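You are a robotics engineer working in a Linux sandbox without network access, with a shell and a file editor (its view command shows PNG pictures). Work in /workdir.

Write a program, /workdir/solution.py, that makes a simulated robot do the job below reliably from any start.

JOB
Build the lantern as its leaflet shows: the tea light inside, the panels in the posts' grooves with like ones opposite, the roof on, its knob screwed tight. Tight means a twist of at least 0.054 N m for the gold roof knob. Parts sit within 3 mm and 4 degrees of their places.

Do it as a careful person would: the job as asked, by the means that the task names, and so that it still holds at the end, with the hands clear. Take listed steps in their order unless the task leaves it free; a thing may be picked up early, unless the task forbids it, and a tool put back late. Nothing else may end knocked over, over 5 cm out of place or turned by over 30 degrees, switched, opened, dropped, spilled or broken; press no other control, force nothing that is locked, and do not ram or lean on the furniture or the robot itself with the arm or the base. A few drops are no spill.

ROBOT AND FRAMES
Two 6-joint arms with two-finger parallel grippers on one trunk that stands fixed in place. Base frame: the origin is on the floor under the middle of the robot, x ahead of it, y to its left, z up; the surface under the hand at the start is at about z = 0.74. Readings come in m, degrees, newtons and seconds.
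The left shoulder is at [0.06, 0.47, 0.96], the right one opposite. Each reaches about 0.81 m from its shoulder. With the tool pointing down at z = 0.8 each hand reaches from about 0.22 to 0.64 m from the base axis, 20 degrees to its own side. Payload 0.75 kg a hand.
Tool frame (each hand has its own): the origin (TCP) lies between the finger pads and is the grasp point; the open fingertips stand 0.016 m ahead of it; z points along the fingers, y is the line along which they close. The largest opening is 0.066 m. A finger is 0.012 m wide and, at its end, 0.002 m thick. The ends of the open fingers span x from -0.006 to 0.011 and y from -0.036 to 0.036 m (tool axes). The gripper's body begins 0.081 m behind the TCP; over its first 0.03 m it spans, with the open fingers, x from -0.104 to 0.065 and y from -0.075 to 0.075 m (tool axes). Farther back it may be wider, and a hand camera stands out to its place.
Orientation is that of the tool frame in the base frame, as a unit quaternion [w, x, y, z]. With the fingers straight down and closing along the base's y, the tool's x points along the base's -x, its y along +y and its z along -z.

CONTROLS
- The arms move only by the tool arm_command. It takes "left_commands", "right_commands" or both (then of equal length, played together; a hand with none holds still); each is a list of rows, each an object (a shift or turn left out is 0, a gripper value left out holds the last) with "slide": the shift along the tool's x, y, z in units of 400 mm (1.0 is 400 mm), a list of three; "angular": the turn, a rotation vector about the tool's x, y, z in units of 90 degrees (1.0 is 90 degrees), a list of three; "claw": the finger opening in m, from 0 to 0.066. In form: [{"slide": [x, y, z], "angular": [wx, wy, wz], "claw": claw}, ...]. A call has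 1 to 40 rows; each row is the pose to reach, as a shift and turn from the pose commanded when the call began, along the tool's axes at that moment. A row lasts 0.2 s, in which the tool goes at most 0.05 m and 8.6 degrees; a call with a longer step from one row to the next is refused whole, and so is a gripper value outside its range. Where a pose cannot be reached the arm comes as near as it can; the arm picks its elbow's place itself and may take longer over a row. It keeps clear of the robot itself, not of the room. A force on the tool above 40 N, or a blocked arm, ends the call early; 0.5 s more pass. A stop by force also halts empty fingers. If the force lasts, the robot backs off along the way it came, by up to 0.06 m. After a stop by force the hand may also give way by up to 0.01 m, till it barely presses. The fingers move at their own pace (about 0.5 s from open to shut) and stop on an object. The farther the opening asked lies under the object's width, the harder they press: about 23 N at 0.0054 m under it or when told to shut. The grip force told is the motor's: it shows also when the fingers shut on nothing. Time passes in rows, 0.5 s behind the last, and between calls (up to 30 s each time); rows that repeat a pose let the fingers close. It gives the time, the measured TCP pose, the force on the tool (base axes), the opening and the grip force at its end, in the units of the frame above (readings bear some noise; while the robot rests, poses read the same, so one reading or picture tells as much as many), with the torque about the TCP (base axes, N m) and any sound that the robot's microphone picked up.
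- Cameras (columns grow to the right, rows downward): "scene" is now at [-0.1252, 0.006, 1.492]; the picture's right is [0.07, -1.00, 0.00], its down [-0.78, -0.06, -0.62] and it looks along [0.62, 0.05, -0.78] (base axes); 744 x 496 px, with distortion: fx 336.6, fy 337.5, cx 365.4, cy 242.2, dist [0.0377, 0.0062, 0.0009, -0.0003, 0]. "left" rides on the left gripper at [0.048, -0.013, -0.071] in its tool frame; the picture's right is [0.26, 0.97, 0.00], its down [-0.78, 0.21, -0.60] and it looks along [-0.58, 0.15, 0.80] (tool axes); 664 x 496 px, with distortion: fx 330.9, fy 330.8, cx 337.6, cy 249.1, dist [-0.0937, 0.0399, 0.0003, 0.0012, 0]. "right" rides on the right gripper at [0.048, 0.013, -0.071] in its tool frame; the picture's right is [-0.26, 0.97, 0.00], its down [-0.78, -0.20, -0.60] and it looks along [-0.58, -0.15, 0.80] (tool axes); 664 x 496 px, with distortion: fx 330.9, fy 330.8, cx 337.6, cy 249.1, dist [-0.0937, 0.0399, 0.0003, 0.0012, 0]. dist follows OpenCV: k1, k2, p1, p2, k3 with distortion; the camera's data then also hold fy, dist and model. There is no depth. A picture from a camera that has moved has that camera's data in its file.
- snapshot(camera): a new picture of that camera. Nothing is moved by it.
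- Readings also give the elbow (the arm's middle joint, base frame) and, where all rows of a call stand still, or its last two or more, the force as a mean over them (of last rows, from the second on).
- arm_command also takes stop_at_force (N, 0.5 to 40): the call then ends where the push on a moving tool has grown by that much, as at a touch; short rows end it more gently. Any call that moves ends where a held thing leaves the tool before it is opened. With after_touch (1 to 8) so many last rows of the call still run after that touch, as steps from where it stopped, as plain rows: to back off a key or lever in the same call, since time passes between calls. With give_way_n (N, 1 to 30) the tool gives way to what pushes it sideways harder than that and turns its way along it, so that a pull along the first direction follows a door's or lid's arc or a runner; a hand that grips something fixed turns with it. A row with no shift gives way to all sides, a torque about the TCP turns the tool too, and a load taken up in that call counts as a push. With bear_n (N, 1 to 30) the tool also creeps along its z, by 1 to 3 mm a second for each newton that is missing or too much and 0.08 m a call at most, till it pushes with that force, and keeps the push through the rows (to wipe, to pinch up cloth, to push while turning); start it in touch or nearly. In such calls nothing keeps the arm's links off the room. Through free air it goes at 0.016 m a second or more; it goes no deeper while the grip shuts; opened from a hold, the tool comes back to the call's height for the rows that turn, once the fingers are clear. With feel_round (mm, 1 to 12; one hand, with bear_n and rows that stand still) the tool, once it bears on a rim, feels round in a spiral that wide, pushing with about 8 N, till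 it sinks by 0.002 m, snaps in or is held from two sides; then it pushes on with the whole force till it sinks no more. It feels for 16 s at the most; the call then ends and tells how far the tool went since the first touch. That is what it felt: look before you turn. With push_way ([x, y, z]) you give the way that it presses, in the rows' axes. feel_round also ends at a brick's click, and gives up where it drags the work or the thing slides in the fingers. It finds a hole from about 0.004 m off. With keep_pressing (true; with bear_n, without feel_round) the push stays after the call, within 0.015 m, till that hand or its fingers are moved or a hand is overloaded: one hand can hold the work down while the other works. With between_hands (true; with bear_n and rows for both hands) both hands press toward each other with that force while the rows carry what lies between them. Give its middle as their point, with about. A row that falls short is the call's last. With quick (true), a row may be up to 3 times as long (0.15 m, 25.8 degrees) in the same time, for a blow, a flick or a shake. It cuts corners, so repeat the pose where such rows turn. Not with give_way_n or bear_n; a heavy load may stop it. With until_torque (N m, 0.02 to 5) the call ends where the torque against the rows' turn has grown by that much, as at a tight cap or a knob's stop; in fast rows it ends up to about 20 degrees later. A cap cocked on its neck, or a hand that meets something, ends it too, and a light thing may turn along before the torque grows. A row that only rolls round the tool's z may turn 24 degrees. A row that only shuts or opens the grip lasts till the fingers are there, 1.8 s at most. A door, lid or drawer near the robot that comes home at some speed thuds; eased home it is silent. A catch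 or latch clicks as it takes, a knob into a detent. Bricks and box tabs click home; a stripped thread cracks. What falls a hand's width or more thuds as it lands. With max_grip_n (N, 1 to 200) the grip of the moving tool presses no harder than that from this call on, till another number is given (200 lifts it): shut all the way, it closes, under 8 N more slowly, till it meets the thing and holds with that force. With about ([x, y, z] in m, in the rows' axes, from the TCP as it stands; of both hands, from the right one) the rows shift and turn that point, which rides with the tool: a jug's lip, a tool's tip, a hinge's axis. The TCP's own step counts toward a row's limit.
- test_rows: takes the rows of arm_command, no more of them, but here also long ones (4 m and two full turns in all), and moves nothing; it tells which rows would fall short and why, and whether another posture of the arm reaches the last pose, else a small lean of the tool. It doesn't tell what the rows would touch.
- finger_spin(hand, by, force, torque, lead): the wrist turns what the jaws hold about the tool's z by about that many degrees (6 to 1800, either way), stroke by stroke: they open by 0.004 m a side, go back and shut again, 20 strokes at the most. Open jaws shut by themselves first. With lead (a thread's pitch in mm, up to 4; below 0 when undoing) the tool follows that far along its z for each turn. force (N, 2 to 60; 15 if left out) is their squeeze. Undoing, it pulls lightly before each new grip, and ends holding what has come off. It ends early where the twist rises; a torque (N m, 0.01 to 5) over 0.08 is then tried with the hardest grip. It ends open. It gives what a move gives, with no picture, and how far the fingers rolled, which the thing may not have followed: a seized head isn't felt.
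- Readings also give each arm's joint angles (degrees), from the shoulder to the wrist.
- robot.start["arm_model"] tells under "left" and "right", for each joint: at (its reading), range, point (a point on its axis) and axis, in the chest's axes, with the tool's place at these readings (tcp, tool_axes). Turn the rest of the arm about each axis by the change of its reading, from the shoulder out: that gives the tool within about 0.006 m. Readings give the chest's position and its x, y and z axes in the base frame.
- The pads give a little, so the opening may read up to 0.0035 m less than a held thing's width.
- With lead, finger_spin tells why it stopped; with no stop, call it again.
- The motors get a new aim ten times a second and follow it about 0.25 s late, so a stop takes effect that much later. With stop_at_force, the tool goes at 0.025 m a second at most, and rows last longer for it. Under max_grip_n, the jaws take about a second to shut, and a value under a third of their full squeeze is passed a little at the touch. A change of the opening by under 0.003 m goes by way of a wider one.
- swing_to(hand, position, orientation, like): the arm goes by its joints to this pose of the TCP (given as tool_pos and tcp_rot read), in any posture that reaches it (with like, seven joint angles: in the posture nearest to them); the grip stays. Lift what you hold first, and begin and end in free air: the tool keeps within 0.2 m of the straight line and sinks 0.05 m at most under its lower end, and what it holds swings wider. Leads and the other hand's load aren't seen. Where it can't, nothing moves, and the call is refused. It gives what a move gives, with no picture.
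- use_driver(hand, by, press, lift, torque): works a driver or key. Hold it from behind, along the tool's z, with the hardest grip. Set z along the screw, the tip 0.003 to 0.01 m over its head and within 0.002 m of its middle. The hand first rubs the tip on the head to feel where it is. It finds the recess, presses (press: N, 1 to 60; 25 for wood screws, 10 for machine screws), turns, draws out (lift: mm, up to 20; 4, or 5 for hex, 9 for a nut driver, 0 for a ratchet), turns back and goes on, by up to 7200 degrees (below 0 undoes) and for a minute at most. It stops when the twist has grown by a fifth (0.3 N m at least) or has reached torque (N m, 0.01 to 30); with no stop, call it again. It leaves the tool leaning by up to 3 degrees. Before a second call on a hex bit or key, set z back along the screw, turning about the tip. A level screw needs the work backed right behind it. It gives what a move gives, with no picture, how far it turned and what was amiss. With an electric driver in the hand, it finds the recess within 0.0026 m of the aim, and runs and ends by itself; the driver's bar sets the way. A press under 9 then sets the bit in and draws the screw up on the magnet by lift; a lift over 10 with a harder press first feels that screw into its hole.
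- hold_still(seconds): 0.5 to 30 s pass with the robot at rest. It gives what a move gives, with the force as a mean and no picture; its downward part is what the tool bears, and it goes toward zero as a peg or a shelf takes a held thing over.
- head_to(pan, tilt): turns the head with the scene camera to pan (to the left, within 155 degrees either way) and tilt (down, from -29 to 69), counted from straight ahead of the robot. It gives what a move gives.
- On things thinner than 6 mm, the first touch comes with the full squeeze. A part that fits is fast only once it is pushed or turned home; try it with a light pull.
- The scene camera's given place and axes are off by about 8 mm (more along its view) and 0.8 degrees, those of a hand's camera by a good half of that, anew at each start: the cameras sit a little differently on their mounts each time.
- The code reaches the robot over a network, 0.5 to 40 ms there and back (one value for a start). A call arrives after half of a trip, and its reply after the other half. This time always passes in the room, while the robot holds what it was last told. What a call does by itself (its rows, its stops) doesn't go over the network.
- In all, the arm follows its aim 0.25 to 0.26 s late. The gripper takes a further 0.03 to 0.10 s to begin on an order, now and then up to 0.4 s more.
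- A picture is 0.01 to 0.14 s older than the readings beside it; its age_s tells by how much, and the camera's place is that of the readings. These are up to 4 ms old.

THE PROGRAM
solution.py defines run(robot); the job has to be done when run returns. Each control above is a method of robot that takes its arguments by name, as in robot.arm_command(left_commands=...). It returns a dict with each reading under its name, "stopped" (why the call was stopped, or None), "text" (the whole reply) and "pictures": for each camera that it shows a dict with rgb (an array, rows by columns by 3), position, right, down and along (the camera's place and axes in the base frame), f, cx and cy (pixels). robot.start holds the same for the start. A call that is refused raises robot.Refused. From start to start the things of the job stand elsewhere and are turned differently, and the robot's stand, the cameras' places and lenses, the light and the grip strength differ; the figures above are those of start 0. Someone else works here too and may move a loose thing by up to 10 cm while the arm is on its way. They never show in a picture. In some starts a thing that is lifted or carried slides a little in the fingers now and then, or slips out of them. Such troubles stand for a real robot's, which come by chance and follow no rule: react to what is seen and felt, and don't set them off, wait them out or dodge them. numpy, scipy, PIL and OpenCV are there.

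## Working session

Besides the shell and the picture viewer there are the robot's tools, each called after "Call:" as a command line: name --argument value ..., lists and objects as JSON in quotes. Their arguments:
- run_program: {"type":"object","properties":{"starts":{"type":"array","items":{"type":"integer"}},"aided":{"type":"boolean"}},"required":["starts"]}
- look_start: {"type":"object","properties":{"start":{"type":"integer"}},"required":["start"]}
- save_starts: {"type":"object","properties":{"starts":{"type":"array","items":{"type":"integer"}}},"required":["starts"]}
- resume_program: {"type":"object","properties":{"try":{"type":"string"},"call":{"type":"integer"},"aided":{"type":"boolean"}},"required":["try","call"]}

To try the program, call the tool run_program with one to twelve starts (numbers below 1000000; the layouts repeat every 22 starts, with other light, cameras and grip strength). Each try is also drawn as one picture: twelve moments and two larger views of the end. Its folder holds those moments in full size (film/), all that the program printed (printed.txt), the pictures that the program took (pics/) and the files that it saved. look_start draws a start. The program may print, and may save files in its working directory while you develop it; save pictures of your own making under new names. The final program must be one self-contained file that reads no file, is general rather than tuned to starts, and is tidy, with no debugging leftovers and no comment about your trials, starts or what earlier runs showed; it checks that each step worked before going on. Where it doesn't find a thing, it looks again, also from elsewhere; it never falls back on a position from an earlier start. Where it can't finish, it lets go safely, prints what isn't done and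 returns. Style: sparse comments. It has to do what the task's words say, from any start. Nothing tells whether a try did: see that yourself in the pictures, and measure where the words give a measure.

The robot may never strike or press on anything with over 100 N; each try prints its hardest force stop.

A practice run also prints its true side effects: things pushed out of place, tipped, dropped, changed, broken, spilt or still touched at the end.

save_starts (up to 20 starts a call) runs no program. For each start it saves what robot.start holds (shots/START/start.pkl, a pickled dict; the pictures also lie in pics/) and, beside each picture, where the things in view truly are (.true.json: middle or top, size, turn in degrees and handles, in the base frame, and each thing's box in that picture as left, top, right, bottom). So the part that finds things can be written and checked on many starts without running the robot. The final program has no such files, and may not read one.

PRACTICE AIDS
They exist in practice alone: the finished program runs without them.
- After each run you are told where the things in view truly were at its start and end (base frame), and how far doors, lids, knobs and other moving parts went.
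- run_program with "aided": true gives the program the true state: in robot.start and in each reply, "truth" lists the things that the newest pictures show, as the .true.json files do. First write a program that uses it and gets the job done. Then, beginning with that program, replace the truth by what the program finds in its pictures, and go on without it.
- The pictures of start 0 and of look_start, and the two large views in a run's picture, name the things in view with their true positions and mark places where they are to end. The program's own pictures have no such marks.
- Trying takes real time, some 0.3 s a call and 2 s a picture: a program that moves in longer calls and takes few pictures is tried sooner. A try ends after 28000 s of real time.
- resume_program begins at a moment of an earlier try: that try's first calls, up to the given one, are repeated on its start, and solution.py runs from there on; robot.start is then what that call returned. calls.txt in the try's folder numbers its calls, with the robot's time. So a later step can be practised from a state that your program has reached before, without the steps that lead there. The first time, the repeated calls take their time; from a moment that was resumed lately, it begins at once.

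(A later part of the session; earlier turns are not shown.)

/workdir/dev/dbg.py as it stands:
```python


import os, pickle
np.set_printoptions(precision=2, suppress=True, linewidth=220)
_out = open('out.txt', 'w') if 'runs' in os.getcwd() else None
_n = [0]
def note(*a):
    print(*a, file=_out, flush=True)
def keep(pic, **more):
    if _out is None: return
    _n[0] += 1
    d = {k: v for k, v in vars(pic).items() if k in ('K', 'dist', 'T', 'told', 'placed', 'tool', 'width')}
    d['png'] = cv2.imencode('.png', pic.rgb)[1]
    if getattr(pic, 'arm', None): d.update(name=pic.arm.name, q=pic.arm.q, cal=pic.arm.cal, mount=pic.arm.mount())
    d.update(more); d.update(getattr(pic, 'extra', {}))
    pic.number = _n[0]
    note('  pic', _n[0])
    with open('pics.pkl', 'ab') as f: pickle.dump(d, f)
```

```bash
cd /workdir; ls; ls dev; wc -l dev/*.py; cat dev/mk.sh; cat dev/p1_core.py
```

```text
dev
pics
runs
shots
solution.py
start0
a1.py
a2.py
a3.py
a4.py
cal.pkl
dbg.py
dims.py
e1.py
e2.py
e3.py
e4.py
e5.py
e6.py
e7.py
e8.py
e9.py
ex.py
exlib.py
grid0.png
grid1.png
k0.py
ld.py
m1.py
mk.sh
mont.py
p1_core.py
p2_parts.py
p3_rig.py
sh.py
t.py
v0.py
v1.py
v2.py
   24 dev/a1.py
   31 dev/a2.py
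   33 dev/a3.py
   11 dev/a4.py
   18 dev/dbg.py
   26 dev/dims.py
   22 dev/e1.py
   40 dev/e2.py
   19 dev/e3.py
   23 dev/e4.py
   36 dev/e5.py
   24 dev/e6.py
   67 dev/e7.py
   51 dev/e8.py
   69 dev/e9.py
   33 dev/ex.py
   94 dev/exlib.py
   28 dev/k0.py
   60 dev/ld.py
   13 dev/m1.py
   18 dev/mont.py
  416 dev/p1_core.py
  208 dev/p2_parts.py
   73 dev/p3_rig.py
   16 dev/sh.py
   13 dev/t.py
   27 dev/v0.py
   60 dev/v1.py
   43 dev/v2.py
 1596 total
#!/bin/bash
cd /workdir/dev; cat p[0-9]*.py dbg.py "$@" > ../solution.py
"""Builds the lantern kit. Poses are 4x4 matrices in the frame of the project board's top face."""
import itertools
import math

import cv2
import numpy as np
from scipy.spatial import ConvexHull, cKDTree
from scipy.spatial.transform import Rotation

TABLE_HEIGHT = 0.74
BOARD = np.array([0.33, 0.72, 0.012])
GRID = 0.0254
BASE_SIDE, BASE_TOP = 0.116, 0.018
NEST = np.array([0.04, 0.0, 0.0])
UP = np.array([0.0, 0.0, 1.0])
# log(red / green) and log(blue / green) under neutral light, and how far shading spreads them
HUES = {"blue": (-0.31, 0.30, 0.13), "green": (-0.47, -0.11, 0.16), "wood": (0.17, -0.25, 0.11),
        "gold": (0.16, -0.42, 0.17), "white": (0.0, -0.03, 0.08), "red": (0.8, -0.05, 0.3)}


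class Trouble(Exception):
    """A step did not work out."""


# ---------------------------------------------------------------- geometry

def pose(p=(0, 0, 0), R=None):
    T = np.eye(4)
    T[:3, 3] = p
    if R is not None:
        T[:3, :3] = R
    return T


def spin(v):
    return Rotation.from_rotvec(v).as_matrix()


def turn_of(R):
    return Rotation.from_matrix(R).as_rotvec()


def about(axis, degrees):
    """Rotation matrices about a coordinate axis, for one angle or an array of them."""
    a = np.radians(degrees)
    R = np.zeros(np.shape(a) + (3, 3))
    i, j = (axis + 1) % 3, (axis + 2) % 3
    R[..., axis, axis] = 1
    R[..., i, i] = R[..., j, j] = np.cos(a)
    R[..., j, i] = np.sin(a)
    R[..., i, j] = -np.sin(a)
    return R


def inv(T):
    return np.linalg.inv(T)


def twist(v):
    return pose(v[3:], spin(v[:3]))


def gap(A, B):
    """The turn and shift, in the common frame's axes, that take pose A to pose B."""
    return np.concatenate([turn_of(B[..., :3, :3] @ np.swapaxes(A[..., :3, :3], -1, -2)),
                           B[..., :3, 3] - A[..., :3, 3]], -1)


def nudged(T, v):
    return pose(T[:3, 3] + v[3:], spin(v[:3]) @ T[:3, :3])


def shifted(T, d):
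    return pose(T[:3, 3] + d, T[:3, :3])


def moved(T, points):
    return np.asarray(points) @ T[:3, :3].T + T[:3, 3]


def unit(v):
    return v / np.maximum(np.linalg.norm(v, axis=-1, keepdims=True), 1e-12)


def upright(p, yaw=0.0):
    return pose(p, about(2, yaw))


def yaw_of(T):
    return math.degrees(math.atan2(T[1, 0] - T[0, 1], T[0, 0] + T[1, 1]))


def tilt_of(T):
    return math.degrees(math.acos(np.clip(T[2, 2], -1, 1)))


def wrap(a, period=360.0):
    return (a + period / 2) % period - period / 2


def hand_axes(yaw, lean=0.0, roll=0.0):
    """Fingers down, camera on the side opposite to yaw; lean swings them toward yaw, roll sideways."""
    return about(2, yaw) @ about(0, roll) @ about(1, 180.0 - lean)


# ---------------------------------------------------------------- cameras

class Picture:
    def __init__(self, data, T=None):
        self.rgb = np.ascontiguousarray(data["rgb"][..., :3])
        self.K = np.array([[data["f"], 0, data["cx"]], [0, data.get("fy", data["f"]), data["cy"]], [0, 0, 1.0]])
        self.dist = np.array(data.get("dist", np.zeros(5)), float)
        u, _, vt = np.linalg.svd(np.array([data["right"], data["down"], data["along"]], float).T)
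        self.told = pose(data["position"], u @ vt)
        self.T = self.told if T is None else T
        self.soft = cv2.GaussianBlur(self.rgb.astype(np.float32), (0, 0), 0.7)
        r, g, b = np.moveaxis(np.log(self.soft + 6), -1, 0)
        self.hue = np.dstack([r - g, b - g])
        board = (b - r > 0.2) & (b - g > 0.06) & (g > 3.9)
        if board.sum() > 1500:
            self.hue += np.float32(HUES["blue"][:2]) - np.median(self.hue[board], 0)
        dark = (self.soft.max(2) < 74) & (np.abs(self.hue).max(2) < 0.17)
        dark = cv2.morphologyEx(dark.astype(np.uint8), cv2.MORPH_OPEN, np.ones((5, 5), np.uint8))
        self.robot = cv2.dilate(dark, np.ones((5, 5), np.uint8)) > 0

    def project(self, points):
        X = (np.asarray(points) - self.T[:3, 3]) @ self.T[:3, :3]
        x, y = np.moveaxis(X[..., :2] / np.maximum(X[..., 2:], 1e-4), -1, 0)
        k1, k2, p1, p2 = self.dist[:4]
        r2 = np.minimum(x * x + y * y, 4.0)
        k = 1 + k1 * r2 + k2 * r2 * r2
        return np.stack([self.K[0, 0] * (x * k + 2 * p1 * x * y + p2 * (r2 + 2 * x * x)) + self.K[0, 2],
                         self.K[1, 1] * (y * k + 2 * p2 * x * y + p1 * (r2 + 2 * y * y)) + self.K[1, 2]], -1)

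    def rays(self, uv):
        """Directions in the camera's own axes."""
        uv = np.asarray(uv, float).reshape(-1, 1, 2)
        n = cv2.undistortPointsIter(uv, self.K, self.dist, None, None, (3, 12, 1e-7)).reshape(-1, 2)
        return np.c_[n, np.ones(len(n))]

    def on_level(self, uv, z):
        d = self.rays(uv) @ self.T[:3, :3].T
        return self.T[:3, 3] + d * ((z - self.T[2, 3]) / np.minimum(d[:, 2:], -1e-3))

    def inside(self, uv, margin=0):
        h, w = self.rgb.shape[:2]
        return (uv[..., 0] >= margin) & (uv[..., 0] <= w - 1 - margin) & \
               (uv[..., 1] >= margin) & (uv[..., 1] <= h - 1 - margin)

    def blue(self):
        r, b = np.moveaxis(self.hue, -1, 0)
        return (b - r > 0.3) & (b > 0.13) & (self.soft[..., 2] > 30)

    def green(self):
        r, b = np.moveaxis(self.hue, -1, 0)
        return (r < -0.24) & (b < -0.03) & (self.soft[..., 1] > 22)


def likeness(hue, like):
    """How nearly these hues are of the given kind, from 0 to 1."""
    like = np.asarray(like)
    return 1 / (1 + (((hue - like[..., :2]) ** 2).sum(-1) / like[..., 2] ** 2 / 2) ** 2)


def sample(image, uv):
    uv = uv.astype(np.float32)
    return cv2.remap(image, uv[..., 0], uv[..., 1], cv2.INTER_LINEAR, borderMode=cv2.BORDER_REPLICATE)


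def pixels(mask, step=1):
    v, u = np.nonzero(mask[::step, ::step])
    return np.c_[u, v] * float(step)


def grid_marks(pic):
    """Points on the board's printed lines, with the lines' normals in the picture."""
    m = cv2.morphologyEx(pic.blue().astype(np.uint8), cv2.MORPH_CLOSE, np.ones((5, 5), np.uint8))
    m = cv2.erode(m, np.ones((7, 7), np.uint8), borderValue=0) > 0
    g = cv2.GaussianBlur(np.log(pic.rgb[..., :2].astype(np.float32).sum(2) + 10), (0, 0), 1.2)
    gy, gx = np.gradient(g)
    gxy, gxx = np.gradient(gx)
    gyy = np.gradient(gy, axis=0)
    jxx, jyy, jxy = (cv2.GaussianBlur(v * m, (0, 0), 3.0) for v in (gx * gx, gy * gy, gx * gy))
    angle = 0.5 * np.arctan2(2 * jxy[m], (jxx - jyy)[m])
    straight = np.hypot(2 * jxy[m], (jxx - jyy)[m]) > 0.55 * (jxx + jyy)[m]
    n = np.c_[np.cos(angle), np.sin(angle)]
    bend = gxx[m] * n[:, 0] ** 2 + 2 * gxy[m] * n[:, 0] * n[:, 1] + gyy[m] * n[:, 1] ** 2
    off = n * (-(gx[m] * n[:, 0] + gy[m] * n[:, 1]) / np.minimum(bend, -1e-6))[:, None]
    ok = straight & (bend < -0.007) & (np.abs(off).max(1, initial=0) < 0.55)
    return (pixels(m) + off)[ok], n[ok]


def locate_by_grid(pic, sure):
    """The camera's pose from the board's grid, in the cell nearest to pic.T, and its information matrix."""
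    uv, n = grid_marks(pic)
    if len(uv) < 150:
        return None
    ray, beside = pic.rays(uv), pic.rays(uv + n)
    plane = unit(np.cross(ray, pic.rays(uv + n[:, ::-1] * [-1, 1])))
    R, t = pic.T[:3, :3], pic.T[:3, 3]
    keep = unit(ray @ R.T)[:, 2] < -0.25
    ray, beside, plane = ray[keep], beside[keep], plane[keep]
    for scale in (0.12, 0.08, 0.05, 0.03, 0.02, 0.02, None)[6 if sure else 0:]:
        M = plane @ R.T
        along = np.abs(M[:, :2]).argmin(1)
        r = M[np.arange(len(M)), along]
        if scale:
            J = np.cross(M, np.eye(3)[along])
            Jw = J.T / (1 + (r / scale) ** 2) ** 2
            R = spin(-np.linalg.solve(Jw @ J + 0.05 * np.eye(3), Jw @ r)) @ R
    keep = np.abs(r) < 0.1
    ray, beside, k = ray[keep], beside[keep], 1 - along[keep]
    if len(k) < 120:
        return None
    i = np.arange(len(k))

    def level(rays):
        d = rays @ R.T
        return d[:, :2] / -d[:, 2:]

    far = np.linalg.norm(level(ray) - 0.6 * np.median(level(ray), 0), axis=1)
    rank = far.argsort().argsort() / len(far)
    heights = t[2] + np.arange(-1, 1.01, 0.025) * (0.008 if sure else 0.04)
    waves = np.exp(2j * np.pi / GRID * np.outer(heights, level(ray)[i, k]) - (far / np.quantile(far, 0.45)) ** 2)
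    waves = np.c_[waves[:, k == 0].sum(1), waves[:, k == 1].sum(1)]
    best = np.abs(waves).sum(1).argmax()
    t = np.r_[-np.angle(waves[best]) / 2 / np.pi * GRID, heights[best]]
    for share, scale in ((.25, 4), (.25, 2), (.4, 2), (.6, 2), (.8, 1.5), (1, 1.5), (1, 1), (1, .6), (1, .5), (1, .5)):
        d, u = ray @ R.T, level(ray)[i, k]
        per_metre = 1 / (t[2] * np.abs(level(beside)[i, k] - u))
        r = wrap(t[k] + t[2] * u, GRID) * per_metre
        slope = np.c_[np.eye(2)[k], u]
        J = np.c_[np.cross(d, slope) * (t[2] / -d[:, 2:]), slope] * per_metre[:, None]
        Jw = J.T * (rank <= share) / (1 + (r / scale) ** 2) ** 2
        step = -np.linalg.solve(Jw @ J + np.diag([1e3] * 3 + [1e4] * 3), Jw @ r)
        R, t = spin(step[:3]) @ R, t + step[3:]
    good = np.abs(r) < 1
    if good.mean() < 0.8 or min((good & (k == 0)).sum(), (good & (k == 1)).sum()) < 30:
        return None
    t[:2] = pic.T[:2, 3] + wrap(t[:2] - pic.T[:2, 3], GRID)
    return pose(t, R), Jw @ J


def settle_cell(pic):
    """Shifts pic.T by whole grid cells until the board's outline and the green base lie where they belong."""
    blue, green = pic.on_level(pixels(pic.blue(), 3), 0)[:, :2], pixels(pic.green(), 3)
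    if len(green) < 100:
        return False
    green = pic.on_level(green, BASE_TOP)[:, :2]
    cells = np.array(list(itertools.product(range(-2, 3), repeat=2))) * GRID

    def on_base(xy):
        return (np.abs(xy - NEST[:2]).max(1) < BASE_SIDE / 2).sum()

    scores = np.array([on_base(green + c) - on_base(blue + c)
                       - (np.abs(blue + c) > BOARD[:2] / 2 + 0.003).any(1).sum() for c in cells])
    pic.T = shifted(pic.T, np.r_[cells[scores.argmax()], 0])
    return scores.max() > 100


# ---------------------------------------------------------------- arms

UPPER_ARM, FOREARM, HAND = np.array([0.05955, 0, 0.3]), 0.3, 0.19974
LIMITS = np.array([[-170, 170], [-100, 68], [22, 172], [-170, 170], [-100, 121], [-171, 171]], float)
SAG = np.array([0, 0.186, 0.073, 0.45, 0.1, 0])
BAND = np.array([0.19, 0.7, 0.45, 0.25, 0.28, 0.33])
BAND_PER_LOAD = np.array([0, 0.065, 0, 0, 0, 0])
# base turn and shift, joint offsets, camera mount turn and shift, flex of shoulder and elbow
CAL_SPREAD = np.r_[[0.015] * 3, [0.015] * 3, 1.5, 1.0, 1.0, 3.0, 2.0, 3.0, [0.007] * 3, [0.004] * 3, 0.05, 0.15]


class Arm:
    def __init__(self, name, start):
        self.name = name
        self.sign = -1.0 if name == "left" else 1.0
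        model, chest = start["arm_model"][name], np.array(start["chest position"])
        self.shoulder = chest + model["point"][1]
        tool = pose(chest + model["tcp"], np.array(model["tool_axes"]).T)
        mount = inv(tool) @ Picture(start["pictures"][name]).told
        self.told_mount = pose(mount[:3, 3], Rotation.from_matrix(mount[:3, :3]).as_matrix())
        self.told_stand = np.eye(4)
        self.cal = np.zeros(len(CAL_SPREAD))
        self.sights = []
        self.read(start)
        self.aim = self.q - self.sag(self.q)
        self.way = np.zeros(6)

    def chain(self, q):
        """Elbow, wrist, tool pose and joint axes as the motors tell them, in the robot's frame."""
        s = self.sign
        R0 = about(2, s * q[..., 0])
        R1 = R0 @ about(1, q[..., 1])
        R2 = R1 @ about(1, q[..., 2])
        R3 = R2 @ about(2, s * q[..., 3])
        R = R3 @ about(1, q[..., 4]) @ about(2, s * q[..., 5])
        elbow = self.shoulder + R1 @ UPPER_ARM
        wrist = elbow + R2[..., 2] * FOREARM
        T = np.zeros(q.shape[:-1] + (4, 4))
        T[..., :3, :3], T[..., :3, 3], T[..., 3, 3] = R, wrist + R[..., 2] * HAND, 1
        return elbow, wrist, T, (s * R0[..., 2], R0[..., 1], R0[..., 1], s * R2[..., 2], R3[..., 1], s * R[..., 2])

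    def loads(self, q):
        elbow, wrist, T, axes = self.chain(q)
        hand = 0.9 * 0.095 * T[..., :3, 2]
        fore = hand + (0.9 + 0.75 * 0.55) * (wrist - elbow)
        whole = fore + (0.9 + 0.75 + 0.8 * 0.68) * (elbow - self.shoulder)
        return np.stack([(a * np.cross(m, -9.81 * UP)).sum(-1)
                         for a, m in zip(axes, (whole, whole, fore, hand, hand, hand))], -1)

    def sag(self, q):
        return SAG * self.loads(q)

    def band(self, q):
        return BAND + BAND_PER_LOAD * np.abs(self.loads(q))

    def read(self, reply):
        """Takes over the readings; the tool's pose sharpens the rounded joint angles."""
        told = np.array(reply[self.name + "_joint angles"], float)[[0, 1, 3, 4, 5, 6]]
        w, x, y, z = reply[self.name + "_tcp_rot"]
        T = pose(reply[self.name + "_tool_pos"], Rotation.from_quat([x, y, z, w]).as_matrix())
        near = self.chain(told + np.vstack([np.zeros(6), 0.01 * np.eye(6)]))[2]
        weight = 1 / np.array([6e-4] * 3 + [5e-5] * 3)
        J = (gap(near[0], near[1:]) / 0.01 * weight).T
        self.q = told + np.linalg.solve(J.T @ J + np.eye(6) / 0.03 ** 2, J.T @ (gap(near[0], T) * weight))
        self.width = reply[self.name + "_gripper_width"]
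        self.force = np.array(reply[self.name + "_ft_force"], float)
        self.torque = np.array(reply[self.name + "_ft_torque"], float)

    def stand(self, cal=None):
        cal = self.cal if cal is None else cal
        return self.told_stand @ pose(self.shoulder) @ twist(cal[:6]) @ pose(-self.shoulder)

    def mount(self, cal=None):
        return self.told_mount @ twist((self.cal if cal is None else cal)[12:18])

    def slack(self, q, cal):
        return cal[6:12] + np.r_[0, cal[18:20], 0, 0, 0] * (self.loads(q) - [0, 7, 3.7, 0, 0, 0])

    def tool(self, q=None, cal=None):
        """Where the tool truly is at these readings."""
        q, cal = self.q if q is None else q, self.cal if cal is None else cal
        return self.stand(cal) @ self.chain(q + self.slack(q, cal))[2]

    def camera(self, q=None):
        return self.tool(q) @ self.mount()

    def solve(self, T):
        """Readings that put the tool at these poses, and by how many degrees they keep within the limits."""
        T = inv(self.stand()) @ T
        w = T[..., :3, 3] - T[..., :3, 2] * HAND - self.shoulder
        upper, crook = np.linalg.norm(UPPER_ARM), math.atan2(UPPER_ARM[0], UPPER_ARM[2])
        cos = ((w * w).sum(-1) - upper ** 2 - FOREARM ** 2) / (2 * upper * FOREARM)
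        bend = np.arccos(np.clip(cos, -1, 1))
        waist = np.degrees(np.arctan2(w[..., 1], w[..., 0]))
        lift = np.degrees(np.arctan2(np.hypot(w[..., 0], w[..., 1]), w[..., 2]) - crook
                          - np.arctan2(FOREARM * np.sin(bend), upper + FOREARM * np.cos(bend)))
        elbow = np.degrees(bend + crook)
        M = np.swapaxes(about(2, waist) @ about(1, lift + elbow), -1, -2) @ T[..., :3, :3]
        q = np.stack([self.sign * waist, lift, elbow, self.sign * np.degrees(np.arctan2(M[..., 1, 2], M[..., 0, 2])),
                      np.degrees(np.arccos(np.clip(M[..., 2, 2], -1, 1))),
                      self.sign * np.degrees(np.arctan2(M[..., 2, 1], -M[..., 2, 0]))], -1)
        q = q - self.slack(q - self.cal[6:12], self.cal)
        q[..., 5] = wrap(q[..., 5])
        room = np.minimum(q - LIMITS[:, 0], LIMITS[:, 1] - q).min(-1)
        return q, np.minimum(room, q[..., 4] - 12) - 1000 * np.maximum(cos - 1, 0)

    def learn(self, T, information):
        """Refits the arm's errors to all camera poses seen so far, trusting the newest most."""
        self.sights = self.sights[:8] + self.sights[8:][-40:] + [(self.q, T, np.linalg.inv(information) * 4)]
        q, seen, spread = (np.array(v) for v in zip(*self.sights))
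        floor = np.tile([0.0015] * 3 + [0.0005] * 3, (len(q), 1))
        floor[-1] /= 12
        white = np.linalg.inv(np.linalg.cholesky(spread + floor[:, :, None] ** 2 * np.eye(6)))

        def misfit(cal):
            return (white @ gap(self.tool(q, cal) @ self.mount(cal), seen)[..., None]).ravel()

        for _ in range(3 if len(q) < 6 else 1):
            r = misfit(self.cal)
            J = np.array([misfit(self.cal + d) - r for d in np.diag(CAL_SPREAD * 1e-3)]).T * 1e3
            self.cal = self.cal - CAL_SPREAD * np.linalg.solve(J.T @ J + np.eye(len(CAL_SPREAD)),
                                                               J.T @ r + self.cal / CAL_SPREAD)

    def aims_for(self, path):
        """Motor aims that make the soft, sticky joints follow this path of readings."""
        anchor, aims = self.q.copy(), []
        lead = self.aim - self.q + self.sag(self.q)
        for q, sag, band in zip(path, self.sag(path), self.band(path)):
            going = np.abs(q - anchor) > 0.04
            way = np.where(going, np.sign(q - anchor), self.way)
            keeps = (way == self.way) & (np.abs(lead - way * band) < 0.35 * band)
            lead = np.where(going & ~keeps, way * band, lead)
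            anchor, self.way = np.where(going, q, anchor), way
            aims.append(q - sag + lead)
        return np.array(aims)

    def rows(self, aims, claw=None):
        T = inv(self.chain(self.aim)[2]) @ self.chain(np.asarray(aims))[2]
        rows = [{"slide": (t[:3, 3] / 0.4).tolist(), "angular": (turn_of(t[:3, :3]) / (math.pi / 2)).tolist()} for t in T]
        return rows if claw is None else [dict(row, claw=float(claw)) for row in rows]

    def spaced(self, aims):
        """The same aims with more put in wherever a step is too long for one row."""
        out, last = [], self.aim
        for aim in aims:
            n = 1
            while True:
                part = last + np.outer(np.arange(n + 1) / n, aim - last)
                T = self.chain(part)[2]
                step = gap(T[:-1], T[1:])
                if np.linalg.norm(step[:, 3:], axis=1).max() < 0.048 and np.linalg.norm(step[:, :3], axis=1).max() < 0.145:
                    break
                n += 1
            out.extend(part[1:])
            last = aim
        return np.array(out)
```

```bash
cd /workdir/dev; cat p2_parts.py p3_rig.py dbg.py
```

```text
# ---------------------------------------------------------------- parts

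def box(size, centre=(0, 0, 0)):
    return np.array(list(itertools.product((-0.5, 0.5), repeat=3))) * size + centre


def ring(sides, width, z, centre=(0, 0)):
    """A regular polygon of this width across its flats."""
    a = (np.arange(sides) + 0.5) * 2 * math.pi / sides
    return np.c_[np.c_[np.cos(a), np.sin(a)] * width / 2 / math.cos(math.pi / sides) + centre, np.full(sides, z)]


def stack(sides, *levels):
    return np.vstack([ring(sides, *level) for level in levels])


def closed(line):
    return np.vstack([line, line[:1]])


class Shape:
    """Convex solids and the rims of hollows in them (in mm), with points along all their edges."""

    def __init__(self, solids, rims=(), step=1.5):
        self.planes, edges = [], []
        for corners, colour in solids:
            hull = ConvexHull(corners)
            normal = hull.equations[:, :3]
            self.planes.append(np.unique(hull.equations.round(5) + 0.0, axis=0) * [1, 1, 1, 1e-3])
            for i, k in np.argwhere(hull.neighbors > np.arange(len(normal))[:, None]):
                j = hull.neighbors[i, k]
                if normal[i] @ normal[j] < 0.9999:
                    a, b = corners[np.delete(hull.simplices[i], k)]
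                    if np.cross(normal[i], normal[j]) @ (b - a) < 0:
                        a, b = b, a
                    edges.append((a, b, normal[i], normal[j], HUES[colour]))
        for line, normal, colour in rims:
            edges += [(b, a, normal, normal, HUES[colour]) for a, b in zip(np.array(line), np.array(line)[1:])]
        rows = []
        for a, b, *rest in edges:
            length = np.linalg.norm(b - a)
            n = max(1, round(length / step))
            rows += [((a + (b - a) * (k + 0.5) / n) / 1e3, (b - a) / length, length / n / 1e3, *rest) for k in range(n)]
        # seen from outside, the first face lies to the left of the tangent
        self.points, self.tangents, self.spacing, self.first, self.second, self.hues = map(np.array, zip(*rows))
        self.corners = np.vstack([corners for corners, _ in solids]) / 1e3
        self.bounds = [(np.ptp(c, axis=0) / 2e3, (c.max(0) + c.min(0)) / 2e3) for c, _ in solids]
        self.middle = (self.corners.max(0) + self.corners.min(0)) / 2
        self.radius = np.linalg.norm(self.corners - self.middle, axis=1).max()

    def hides(self, T, points, eye, grown=-0.0002):
        """Which of these points the shape, at pose T, hides from the eye."""
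        back = inv(T)
        p = moved(back, points)
        way = moved(back, eye) - p
        near = np.linalg.norm(np.cross(self.middle - p, unit(way)), axis=1) < self.radius + abs(grown)
        hidden = np.zeros(len(p), bool)
        for planes in self.planes if near.any() else ():
            out, rate = p[near] @ planes[:, :3].T + planes[:, 3] - grown, way[near] @ planes[:, :3].T
            t = -out / np.where(np.abs(rate) < 1e-9, 1e-9, rate)
            hidden[near] |= np.where(rate <= -1e-9, t, 0).max(1, initial=0) < np.where(rate > -1e-9, t, 1).min(1, initial=1)
        return hidden


def post_shape():
    """Grooves face -x and -y; the origin is under the tenon."""
    rims = []
    for turn in (np.eye(3), about(2, 90)):
        for line, normal in (([(-8, 1.7, 110), (-8, 1.7, 14)], (-1, 0, 0)), ([(-8, -1.7, 14), (-8, -1.7, 110)], (-1, 0, 0)),
                             ([(-8, -2.3, 113), (-3, -2.3, 113), (-3, 2.3, 113), (-8, 2.3, 113)], UP)):
            rims.append((np.array(line) @ turn.T, turn @ normal, "wood"))
    return Shape([(stack(4, (16, 13), (16, 113)), "wood"), (stack(4, (7.6, 0), (10, 1.2), (10, 20)), "wood")], rims, 1.2)


def panel_shape(colour):
    """The plate's normal is x; its lower corners taper."""
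    outline = ((35.5, 0), (38.5, 6), (38.5, 96))
    return Shape([(np.array([(x, s * y, z) for x in (-1.5, 1.5) for s in (-1, 1) for y, z in outline]), colour)])


CORNERS = [np.array(c) for c in ((1, 1), (-1, 1), (-1, -1), (1, -1))]
POST, PANELS = post_shape(), {colour: panel_shape(colour) for colour in ("white", "red")}
BASE = Shape([(stack(4, (116, 0), (116, 18)), "green")],
             [(closed(ring(4, 10.5, 18, 42 * c)), UP, "green") for c in CORNERS] + [(closed(ring(24, 39.6, 18)), UP, "green")], 2.5)
LIGHT = Shape([(stack(24, (37.8, 0), (37.8, 19.2)), "white"), (stack(12, (5, 18), (9, 25.7), (1, 38)), "gold")])
ROOF = Shape([(stack(4, (113.8, 0), (113.8, 10)), "green"), (stack(4, (113.8, 10), (28, 34)), "green"),
              (stack(4, (29.8, 32), (29.8, 50.5)), "white"), (stack(12, (5.5, 48), (5.5, 58.5)), "gold")], step=3)
KNOB = Shape([(stack(24, (17.8, 0), (17.8, 14)), "gold"),
              (stack(24, (24.8, 11.8), (24.8, 22), (16, 28), (4, 30.3)), "gold")], step=1)


# ---------------------------------------------------------------- finding a shape's pose from its edges

class Edges:
    """The edge points of a shape that a picture should show, and the colour steps found across each."""

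    def __init__(self, shape, T, pic, others):
        eye, R = pic.T[:3, 3], T[:3, :3]
        view = unit(moved(inv(T), eye) - shape.points)
        a, b = (view * shape.first).sum(1), (view * shape.second).sum(1)
        bend = (shape.first * shape.second).sum(1)
        rim, outline = bend > 0.99995, (a > 0) != (b > 0)
        i = np.nonzero(outline | (np.minimum(a, b) > 0.12) & (rim | (bend < 0.7)))[0]
        points = moved(T, shape.points[i])
        self.expected = len(i)
        shown = ((points - eye) @ pic.T[:3, 2] > 0.02) & pic.inside(pic.project(points), 4)
        for other, at in [(shape, T), *others]:
            shown[shown] = ~other.hides(at, points[shown], eye, -0.0002 if at is T else 0.0004)
        i, self.points = i[shown], points[shown]
        self.pic, self.rim, self.outline, self.hues = pic, rim[i], outline[i], shape.hues[i]
        self.uv = pic.project(self.points)
        along = (pic.project(self.points + shape.tangents[i] @ R.T * 1e-4) - self.uv) * 1e4
        self.weight = np.minimum(1, np.linalg.norm(along, axis=1) * shape.spacing[i] / 2.5)
        self.out = unit(along)[:, ::-1] * [-1, 1] * np.where(a[i] > 0, 1, -1)[:, None]
        m, n = cKDTree(self.uv).query_pairs(3.5, output_type="ndarray").T
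        across = np.abs(((self.uv[m] - self.uv[n]) * self.out[m]).sum(1))
        blend = (np.abs((self.out[m] * self.out[n]).sum(1)) > 0.95) & (across > 0.4) & (across < 2.6) \
            & (self.outline[m] != self.outline[n])
        blend = np.r_[m[blend], n[blend]]
        self.weight[blend] *= 0.5 * self.outline[blend]
        self.shift = np.stack([((pic.project(self.points + d) - self.uv) * self.out).sum(1) * 1e4 for d in 1e-4 * np.eye(3)], 1)

    def search(self, span):
        """Keeps the offsets (pixels) and strengths of the best steps within this span."""
        d = np.arange(-span - 4, span + 4.1, 0.5)
        uv = self.uv[:, None] + d[:, None] * self.out[:, None]
        side = self.out[:, None, ::-1] * [-1.2, 1.2]
        before, on, after = (sample(self.pic.soft, uv + k * side) for k in (-1, 0, 1))
        colour = (before + on + after) / 3
        step = np.zeros_like(colour)
        step[:, 1:-1] = colour[:, 2:] - colour[:, :-2]
        size = np.sqrt((step ** 2).sum(2) + 4 * ((step - step.mean(2, keepdims=True)) ** 2).sum(2))
        straight = (step ** 2).sum(2) / ((step ** 2).sum(2) + (((after - before) / 2.4) ** 2).sum(2) + 1)
        like = likeness(sample(self.pic.hue, uv), self.hues[:, None])
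        inner, outer = np.roll(like, 5, 1), np.roll(like, -5, 1)
        kind = np.where(self.outline[:, None], 1 - 0.6 * outer,
                        np.where(self.rim[:, None], np.where(step.sum(2) < 0, 1, 1 - outer), 0.7 * outer))
        blocked = (sample(self.pic.robot.view(np.uint8), uv) > 0) | ~self.pic.inside(uv, 2)
        lower, upper = np.roll(size, 1, 1), np.roll(size, -1, 1)
        peak = (size > lower) & (size >= upper) & (np.abs(d) <= span) & ~blocked
        strength = peak * np.tanh(size / (colour.mean(2) + 25) / 0.13) * straight ** 2 * (0.05 + 0.95 * inner) * kind
        offset = d + 0.25 * (upper - lower) / np.maximum(2 * size - lower - upper, 1e-6)
        best = np.argsort(-strength, 1)[:, :5]
        self.offsets, self.strengths = np.take_along_axis(offset, best, 1), np.take_along_axis(strength, best, 1)
        self.open = ~blocked[:, len(d) // 2]


class Fit:
    """The pose of a shape that best explains some pictures, given a guess and its spread.

    The spread's columns are the turns and shifts, in the shape's own axes, that are to be expected."""

    def __init__(self, shape, guess, spread, pics, others=()):
        self.T, self.support, self.seen, self.score = guess, 0.0, 0.0, 0.0
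        self.spread = spread
        n, rng = spread.shape[1], np.random.default_rng(0)
        x, wide = np.zeros(n), 1.0
        for stage in range(4):
            views = [e for e in (Edges(shape, self.T, pic, others) for pic in pics) if len(e.uv)]
            if not views:
                return
            R = self.T[:3, :3]
            J = np.vstack([np.c_[np.cross(e.points - self.T[:3, 3], e.shift) @ R, e.shift @ R] for e in views]) @ spread
            reach = np.quantile(np.linalg.norm(J, axis=1), 0.8) * wide
            for e in views:
                e.search(int(np.clip(3 * reach + 3, 4, 60)))
            offsets, strengths, weight, free = (np.concatenate([getattr(e, k) for e in views])
                                                for k in ("offsets", "strengths", "weight", "open"))
            move = np.zeros(n)
            while reach > 0.7:
                move = self.best_draw(J, offsets, strengths * weight[:, None], x, move + wide * rng.normal(size=(700, n)),
                                      max(1.0, reach / 3))
                wide, reach = wide * 0.55, reach * 0.55
                if stage < 2 and reach > 2 and np.abs(J @ move).max() > 12:
                    break
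            for blur in (1.3, 1.0, 0.8, 0.8):
                miss = offsets - (J @ move)[:, None]
                share = strengths * np.exp(-0.5 * (miss / blur) ** 2)
                share *= weight[:, None] / (share.sum(1, keepdims=True) + 0.15)
                information = (J.T * share.sum(1)) @ J + np.eye(n)
                move = move + np.linalg.solve(information, J.T @ (share * miss).sum(1) - x - move)
            x = x + move
            self.T = guess @ twist(spread @ x)
            if stage and reach <= 0.7 and np.abs(J @ move).max() < 1:
                break
        match = np.minimum(1, 2 * (strengths * np.exp(-0.5 * (offsets - (J @ move)[:, None]) ** 2)).max(1))
        self.seen = (weight * free).sum()
        self.score = (weight * match).sum()
        self.support = self.score / max(self.seen, 8)
        self.spread = spread @ np.linalg.cholesky(np.linalg.inv(information))
        self.views = views

    @staticmethod
    def best_draw(J, offsets, strengths, x, draws, blur):
        d = np.arange(-130, 131) / 2
        table = (strengths[..., None] * np.exp(-0.5 * ((offsets[..., None] - d) / blur) ** 2)).max(1)
        draws[0] = draws.mean(0)
        where = np.clip(2 * J @ draws.T + 130.5, 0, 260).astype(int)
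        return draws[(np.take_along_axis(table, where, 1).sum(0) - 0.5 * ((x + draws) ** 2).sum(1)).argmax()]


def play(turn=(0, 0, 0), shift=(0, 0, 0), pivot=(0, 0, 0)):
    """A spread: turns (degrees) about a pivot and shifts (mm) along the shape's axes."""
    spread = np.diag(np.r_[np.radians(turn), np.array(shift) / 1e3])
    spread[3:, :3] = np.cross(pivot, spread[:3, :3].T).T
    return spread[:, spread.any(0)]


class Rig:
    """The robot, moved and read in the board's frame."""

    def __init__(self, robot):
        self.robot = robot
        self.left, self.right = self.arms = [Arm(name, robot.start) for name in ("left", "right")]
        self.reply = robot.start

    def take(self, reply):
        self.reply = reply
        for arm in self.arms:
            arm.read(reply)
        return reply

    def send(self, arm, aims, claw=None, **options):
        """Plays these motor aims; False if the arm was stopped or fell short."""
        aims = arm.spaced(aims)
        for first in range(0, len(aims), 40):
            part = aims[first:first + 40]
            reply = self.take(self.robot.arm_command(**{arm.name + "_commands": arm.rows(part, claw)}, **options))
            arm.aim = part[-1]
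            if reply["stopped"] or "as far as the arm can" in reply["text"]:
                note("cut short", reply["stopped"], [l for l in reply["text"].split("\n") if "as far" in l])
                arm.aim, arm.way = arm.q - arm.sag(arm.q), np.zeros(6)
                return False
        return True

    def follow(self, arm, path, claw=None, **options):
        return self.send(arm, arm.aims_for(np.asarray(path)), claw, **options)

    def swing(self, arm, q):
        aim = q - arm.sag(q)
        T = arm.chain(aim)[2]
        x, y, z, w = Rotation.from_matrix(T[:3, :3]).as_quat().tolist()
        way = np.sign(q - arm.q)
        self.take(self.robot.swing_to(hand=arm.name, position=T[:3, 3].tolist(), orientation=[w, x, y, z],
                                      like=np.insert(aim, 2, 0).tolist()))
        arm.aim, arm.way = aim, way

    def line(self, arm, T, step=0.012):
        """Joint readings along the straight way from where the tool is to T."""
        start = arm.tool()
        d = gap(start, T)
        n = max(1, math.ceil(max(np.linalg.norm(d[3:]), 0.15 * np.linalg.norm(d[:3])) / step))
        return arm.solve(np.array([nudged(start, d * k / n) for k in range(1, n + 1)]))

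    def glide(self, arm, T, step=0.012, claw=None, **options):
        path, room = self.line(arm, T, step)
        if room.min() < -4:
            raise Trouble("a pose is out of reach")
        return self.follow(arm, path, claw, **options)

    def grip(self, arm, width, **options):
        self.send(arm, [arm.aim] * 3, width, **options)

    def look(self, arm):
        """A picture from the hand, placed by the board's grid where that shows."""
        pic = Picture(self.robot.snapshot(camera=arm.name)["pictures"][arm.name], arm.camera())
        guess = pic.T
        found = len(arm.sights) > 2 and locate_by_grid(pic, True) or locate_by_grid(pic, False)
        if found:
            pic.T = found[0]
            if arm.sights or settle_cell(pic):
                arm.learn(pic.T, found[1])
            else:
                found = None
        note("look", arm.name, "miss", gap(guess, pic.T) * ([57.3] * 3 + [1e3] * 3) if found else None)
        pic.placed, pic.T, pic.arm = bool(found), arm.camera(), arm
        pic.tool, pic.width = arm.tool(), arm.width
        keep(pic)
        return pic


import os, pickle
np.set_printoptions(precision=2, suppress=True, linewidth=220)
_out = open('out.txt', 'w') if 'runs' in os.getcwd() else None
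_n = [0]
def note(*a):
    print(*a, file=_out, flush=True)
def keep(pic, **more):
    if _out is None: return
    _n[0] += 1
    d = {k: v for k, v in vars(pic).items() if k in ('K', 'dist', 'T', 'told', 'placed', 'tool', 'width')}
    d['png'] = cv2.imencode('.png', pic.rgb)[1]
    if getattr(pic, 'arm', None): d.update(name=pic.arm.name, q=pic.arm.q, cal=pic.arm.cal, mount=pic.arm.mount())
    d.update(more); d.update(getattr(pic, 'extra', {}))
    pic.number = _n[0]
    note('  pic', _n[0])
    with open('pics.pkl', 'ab') as f: pickle.dump(d, f)
```

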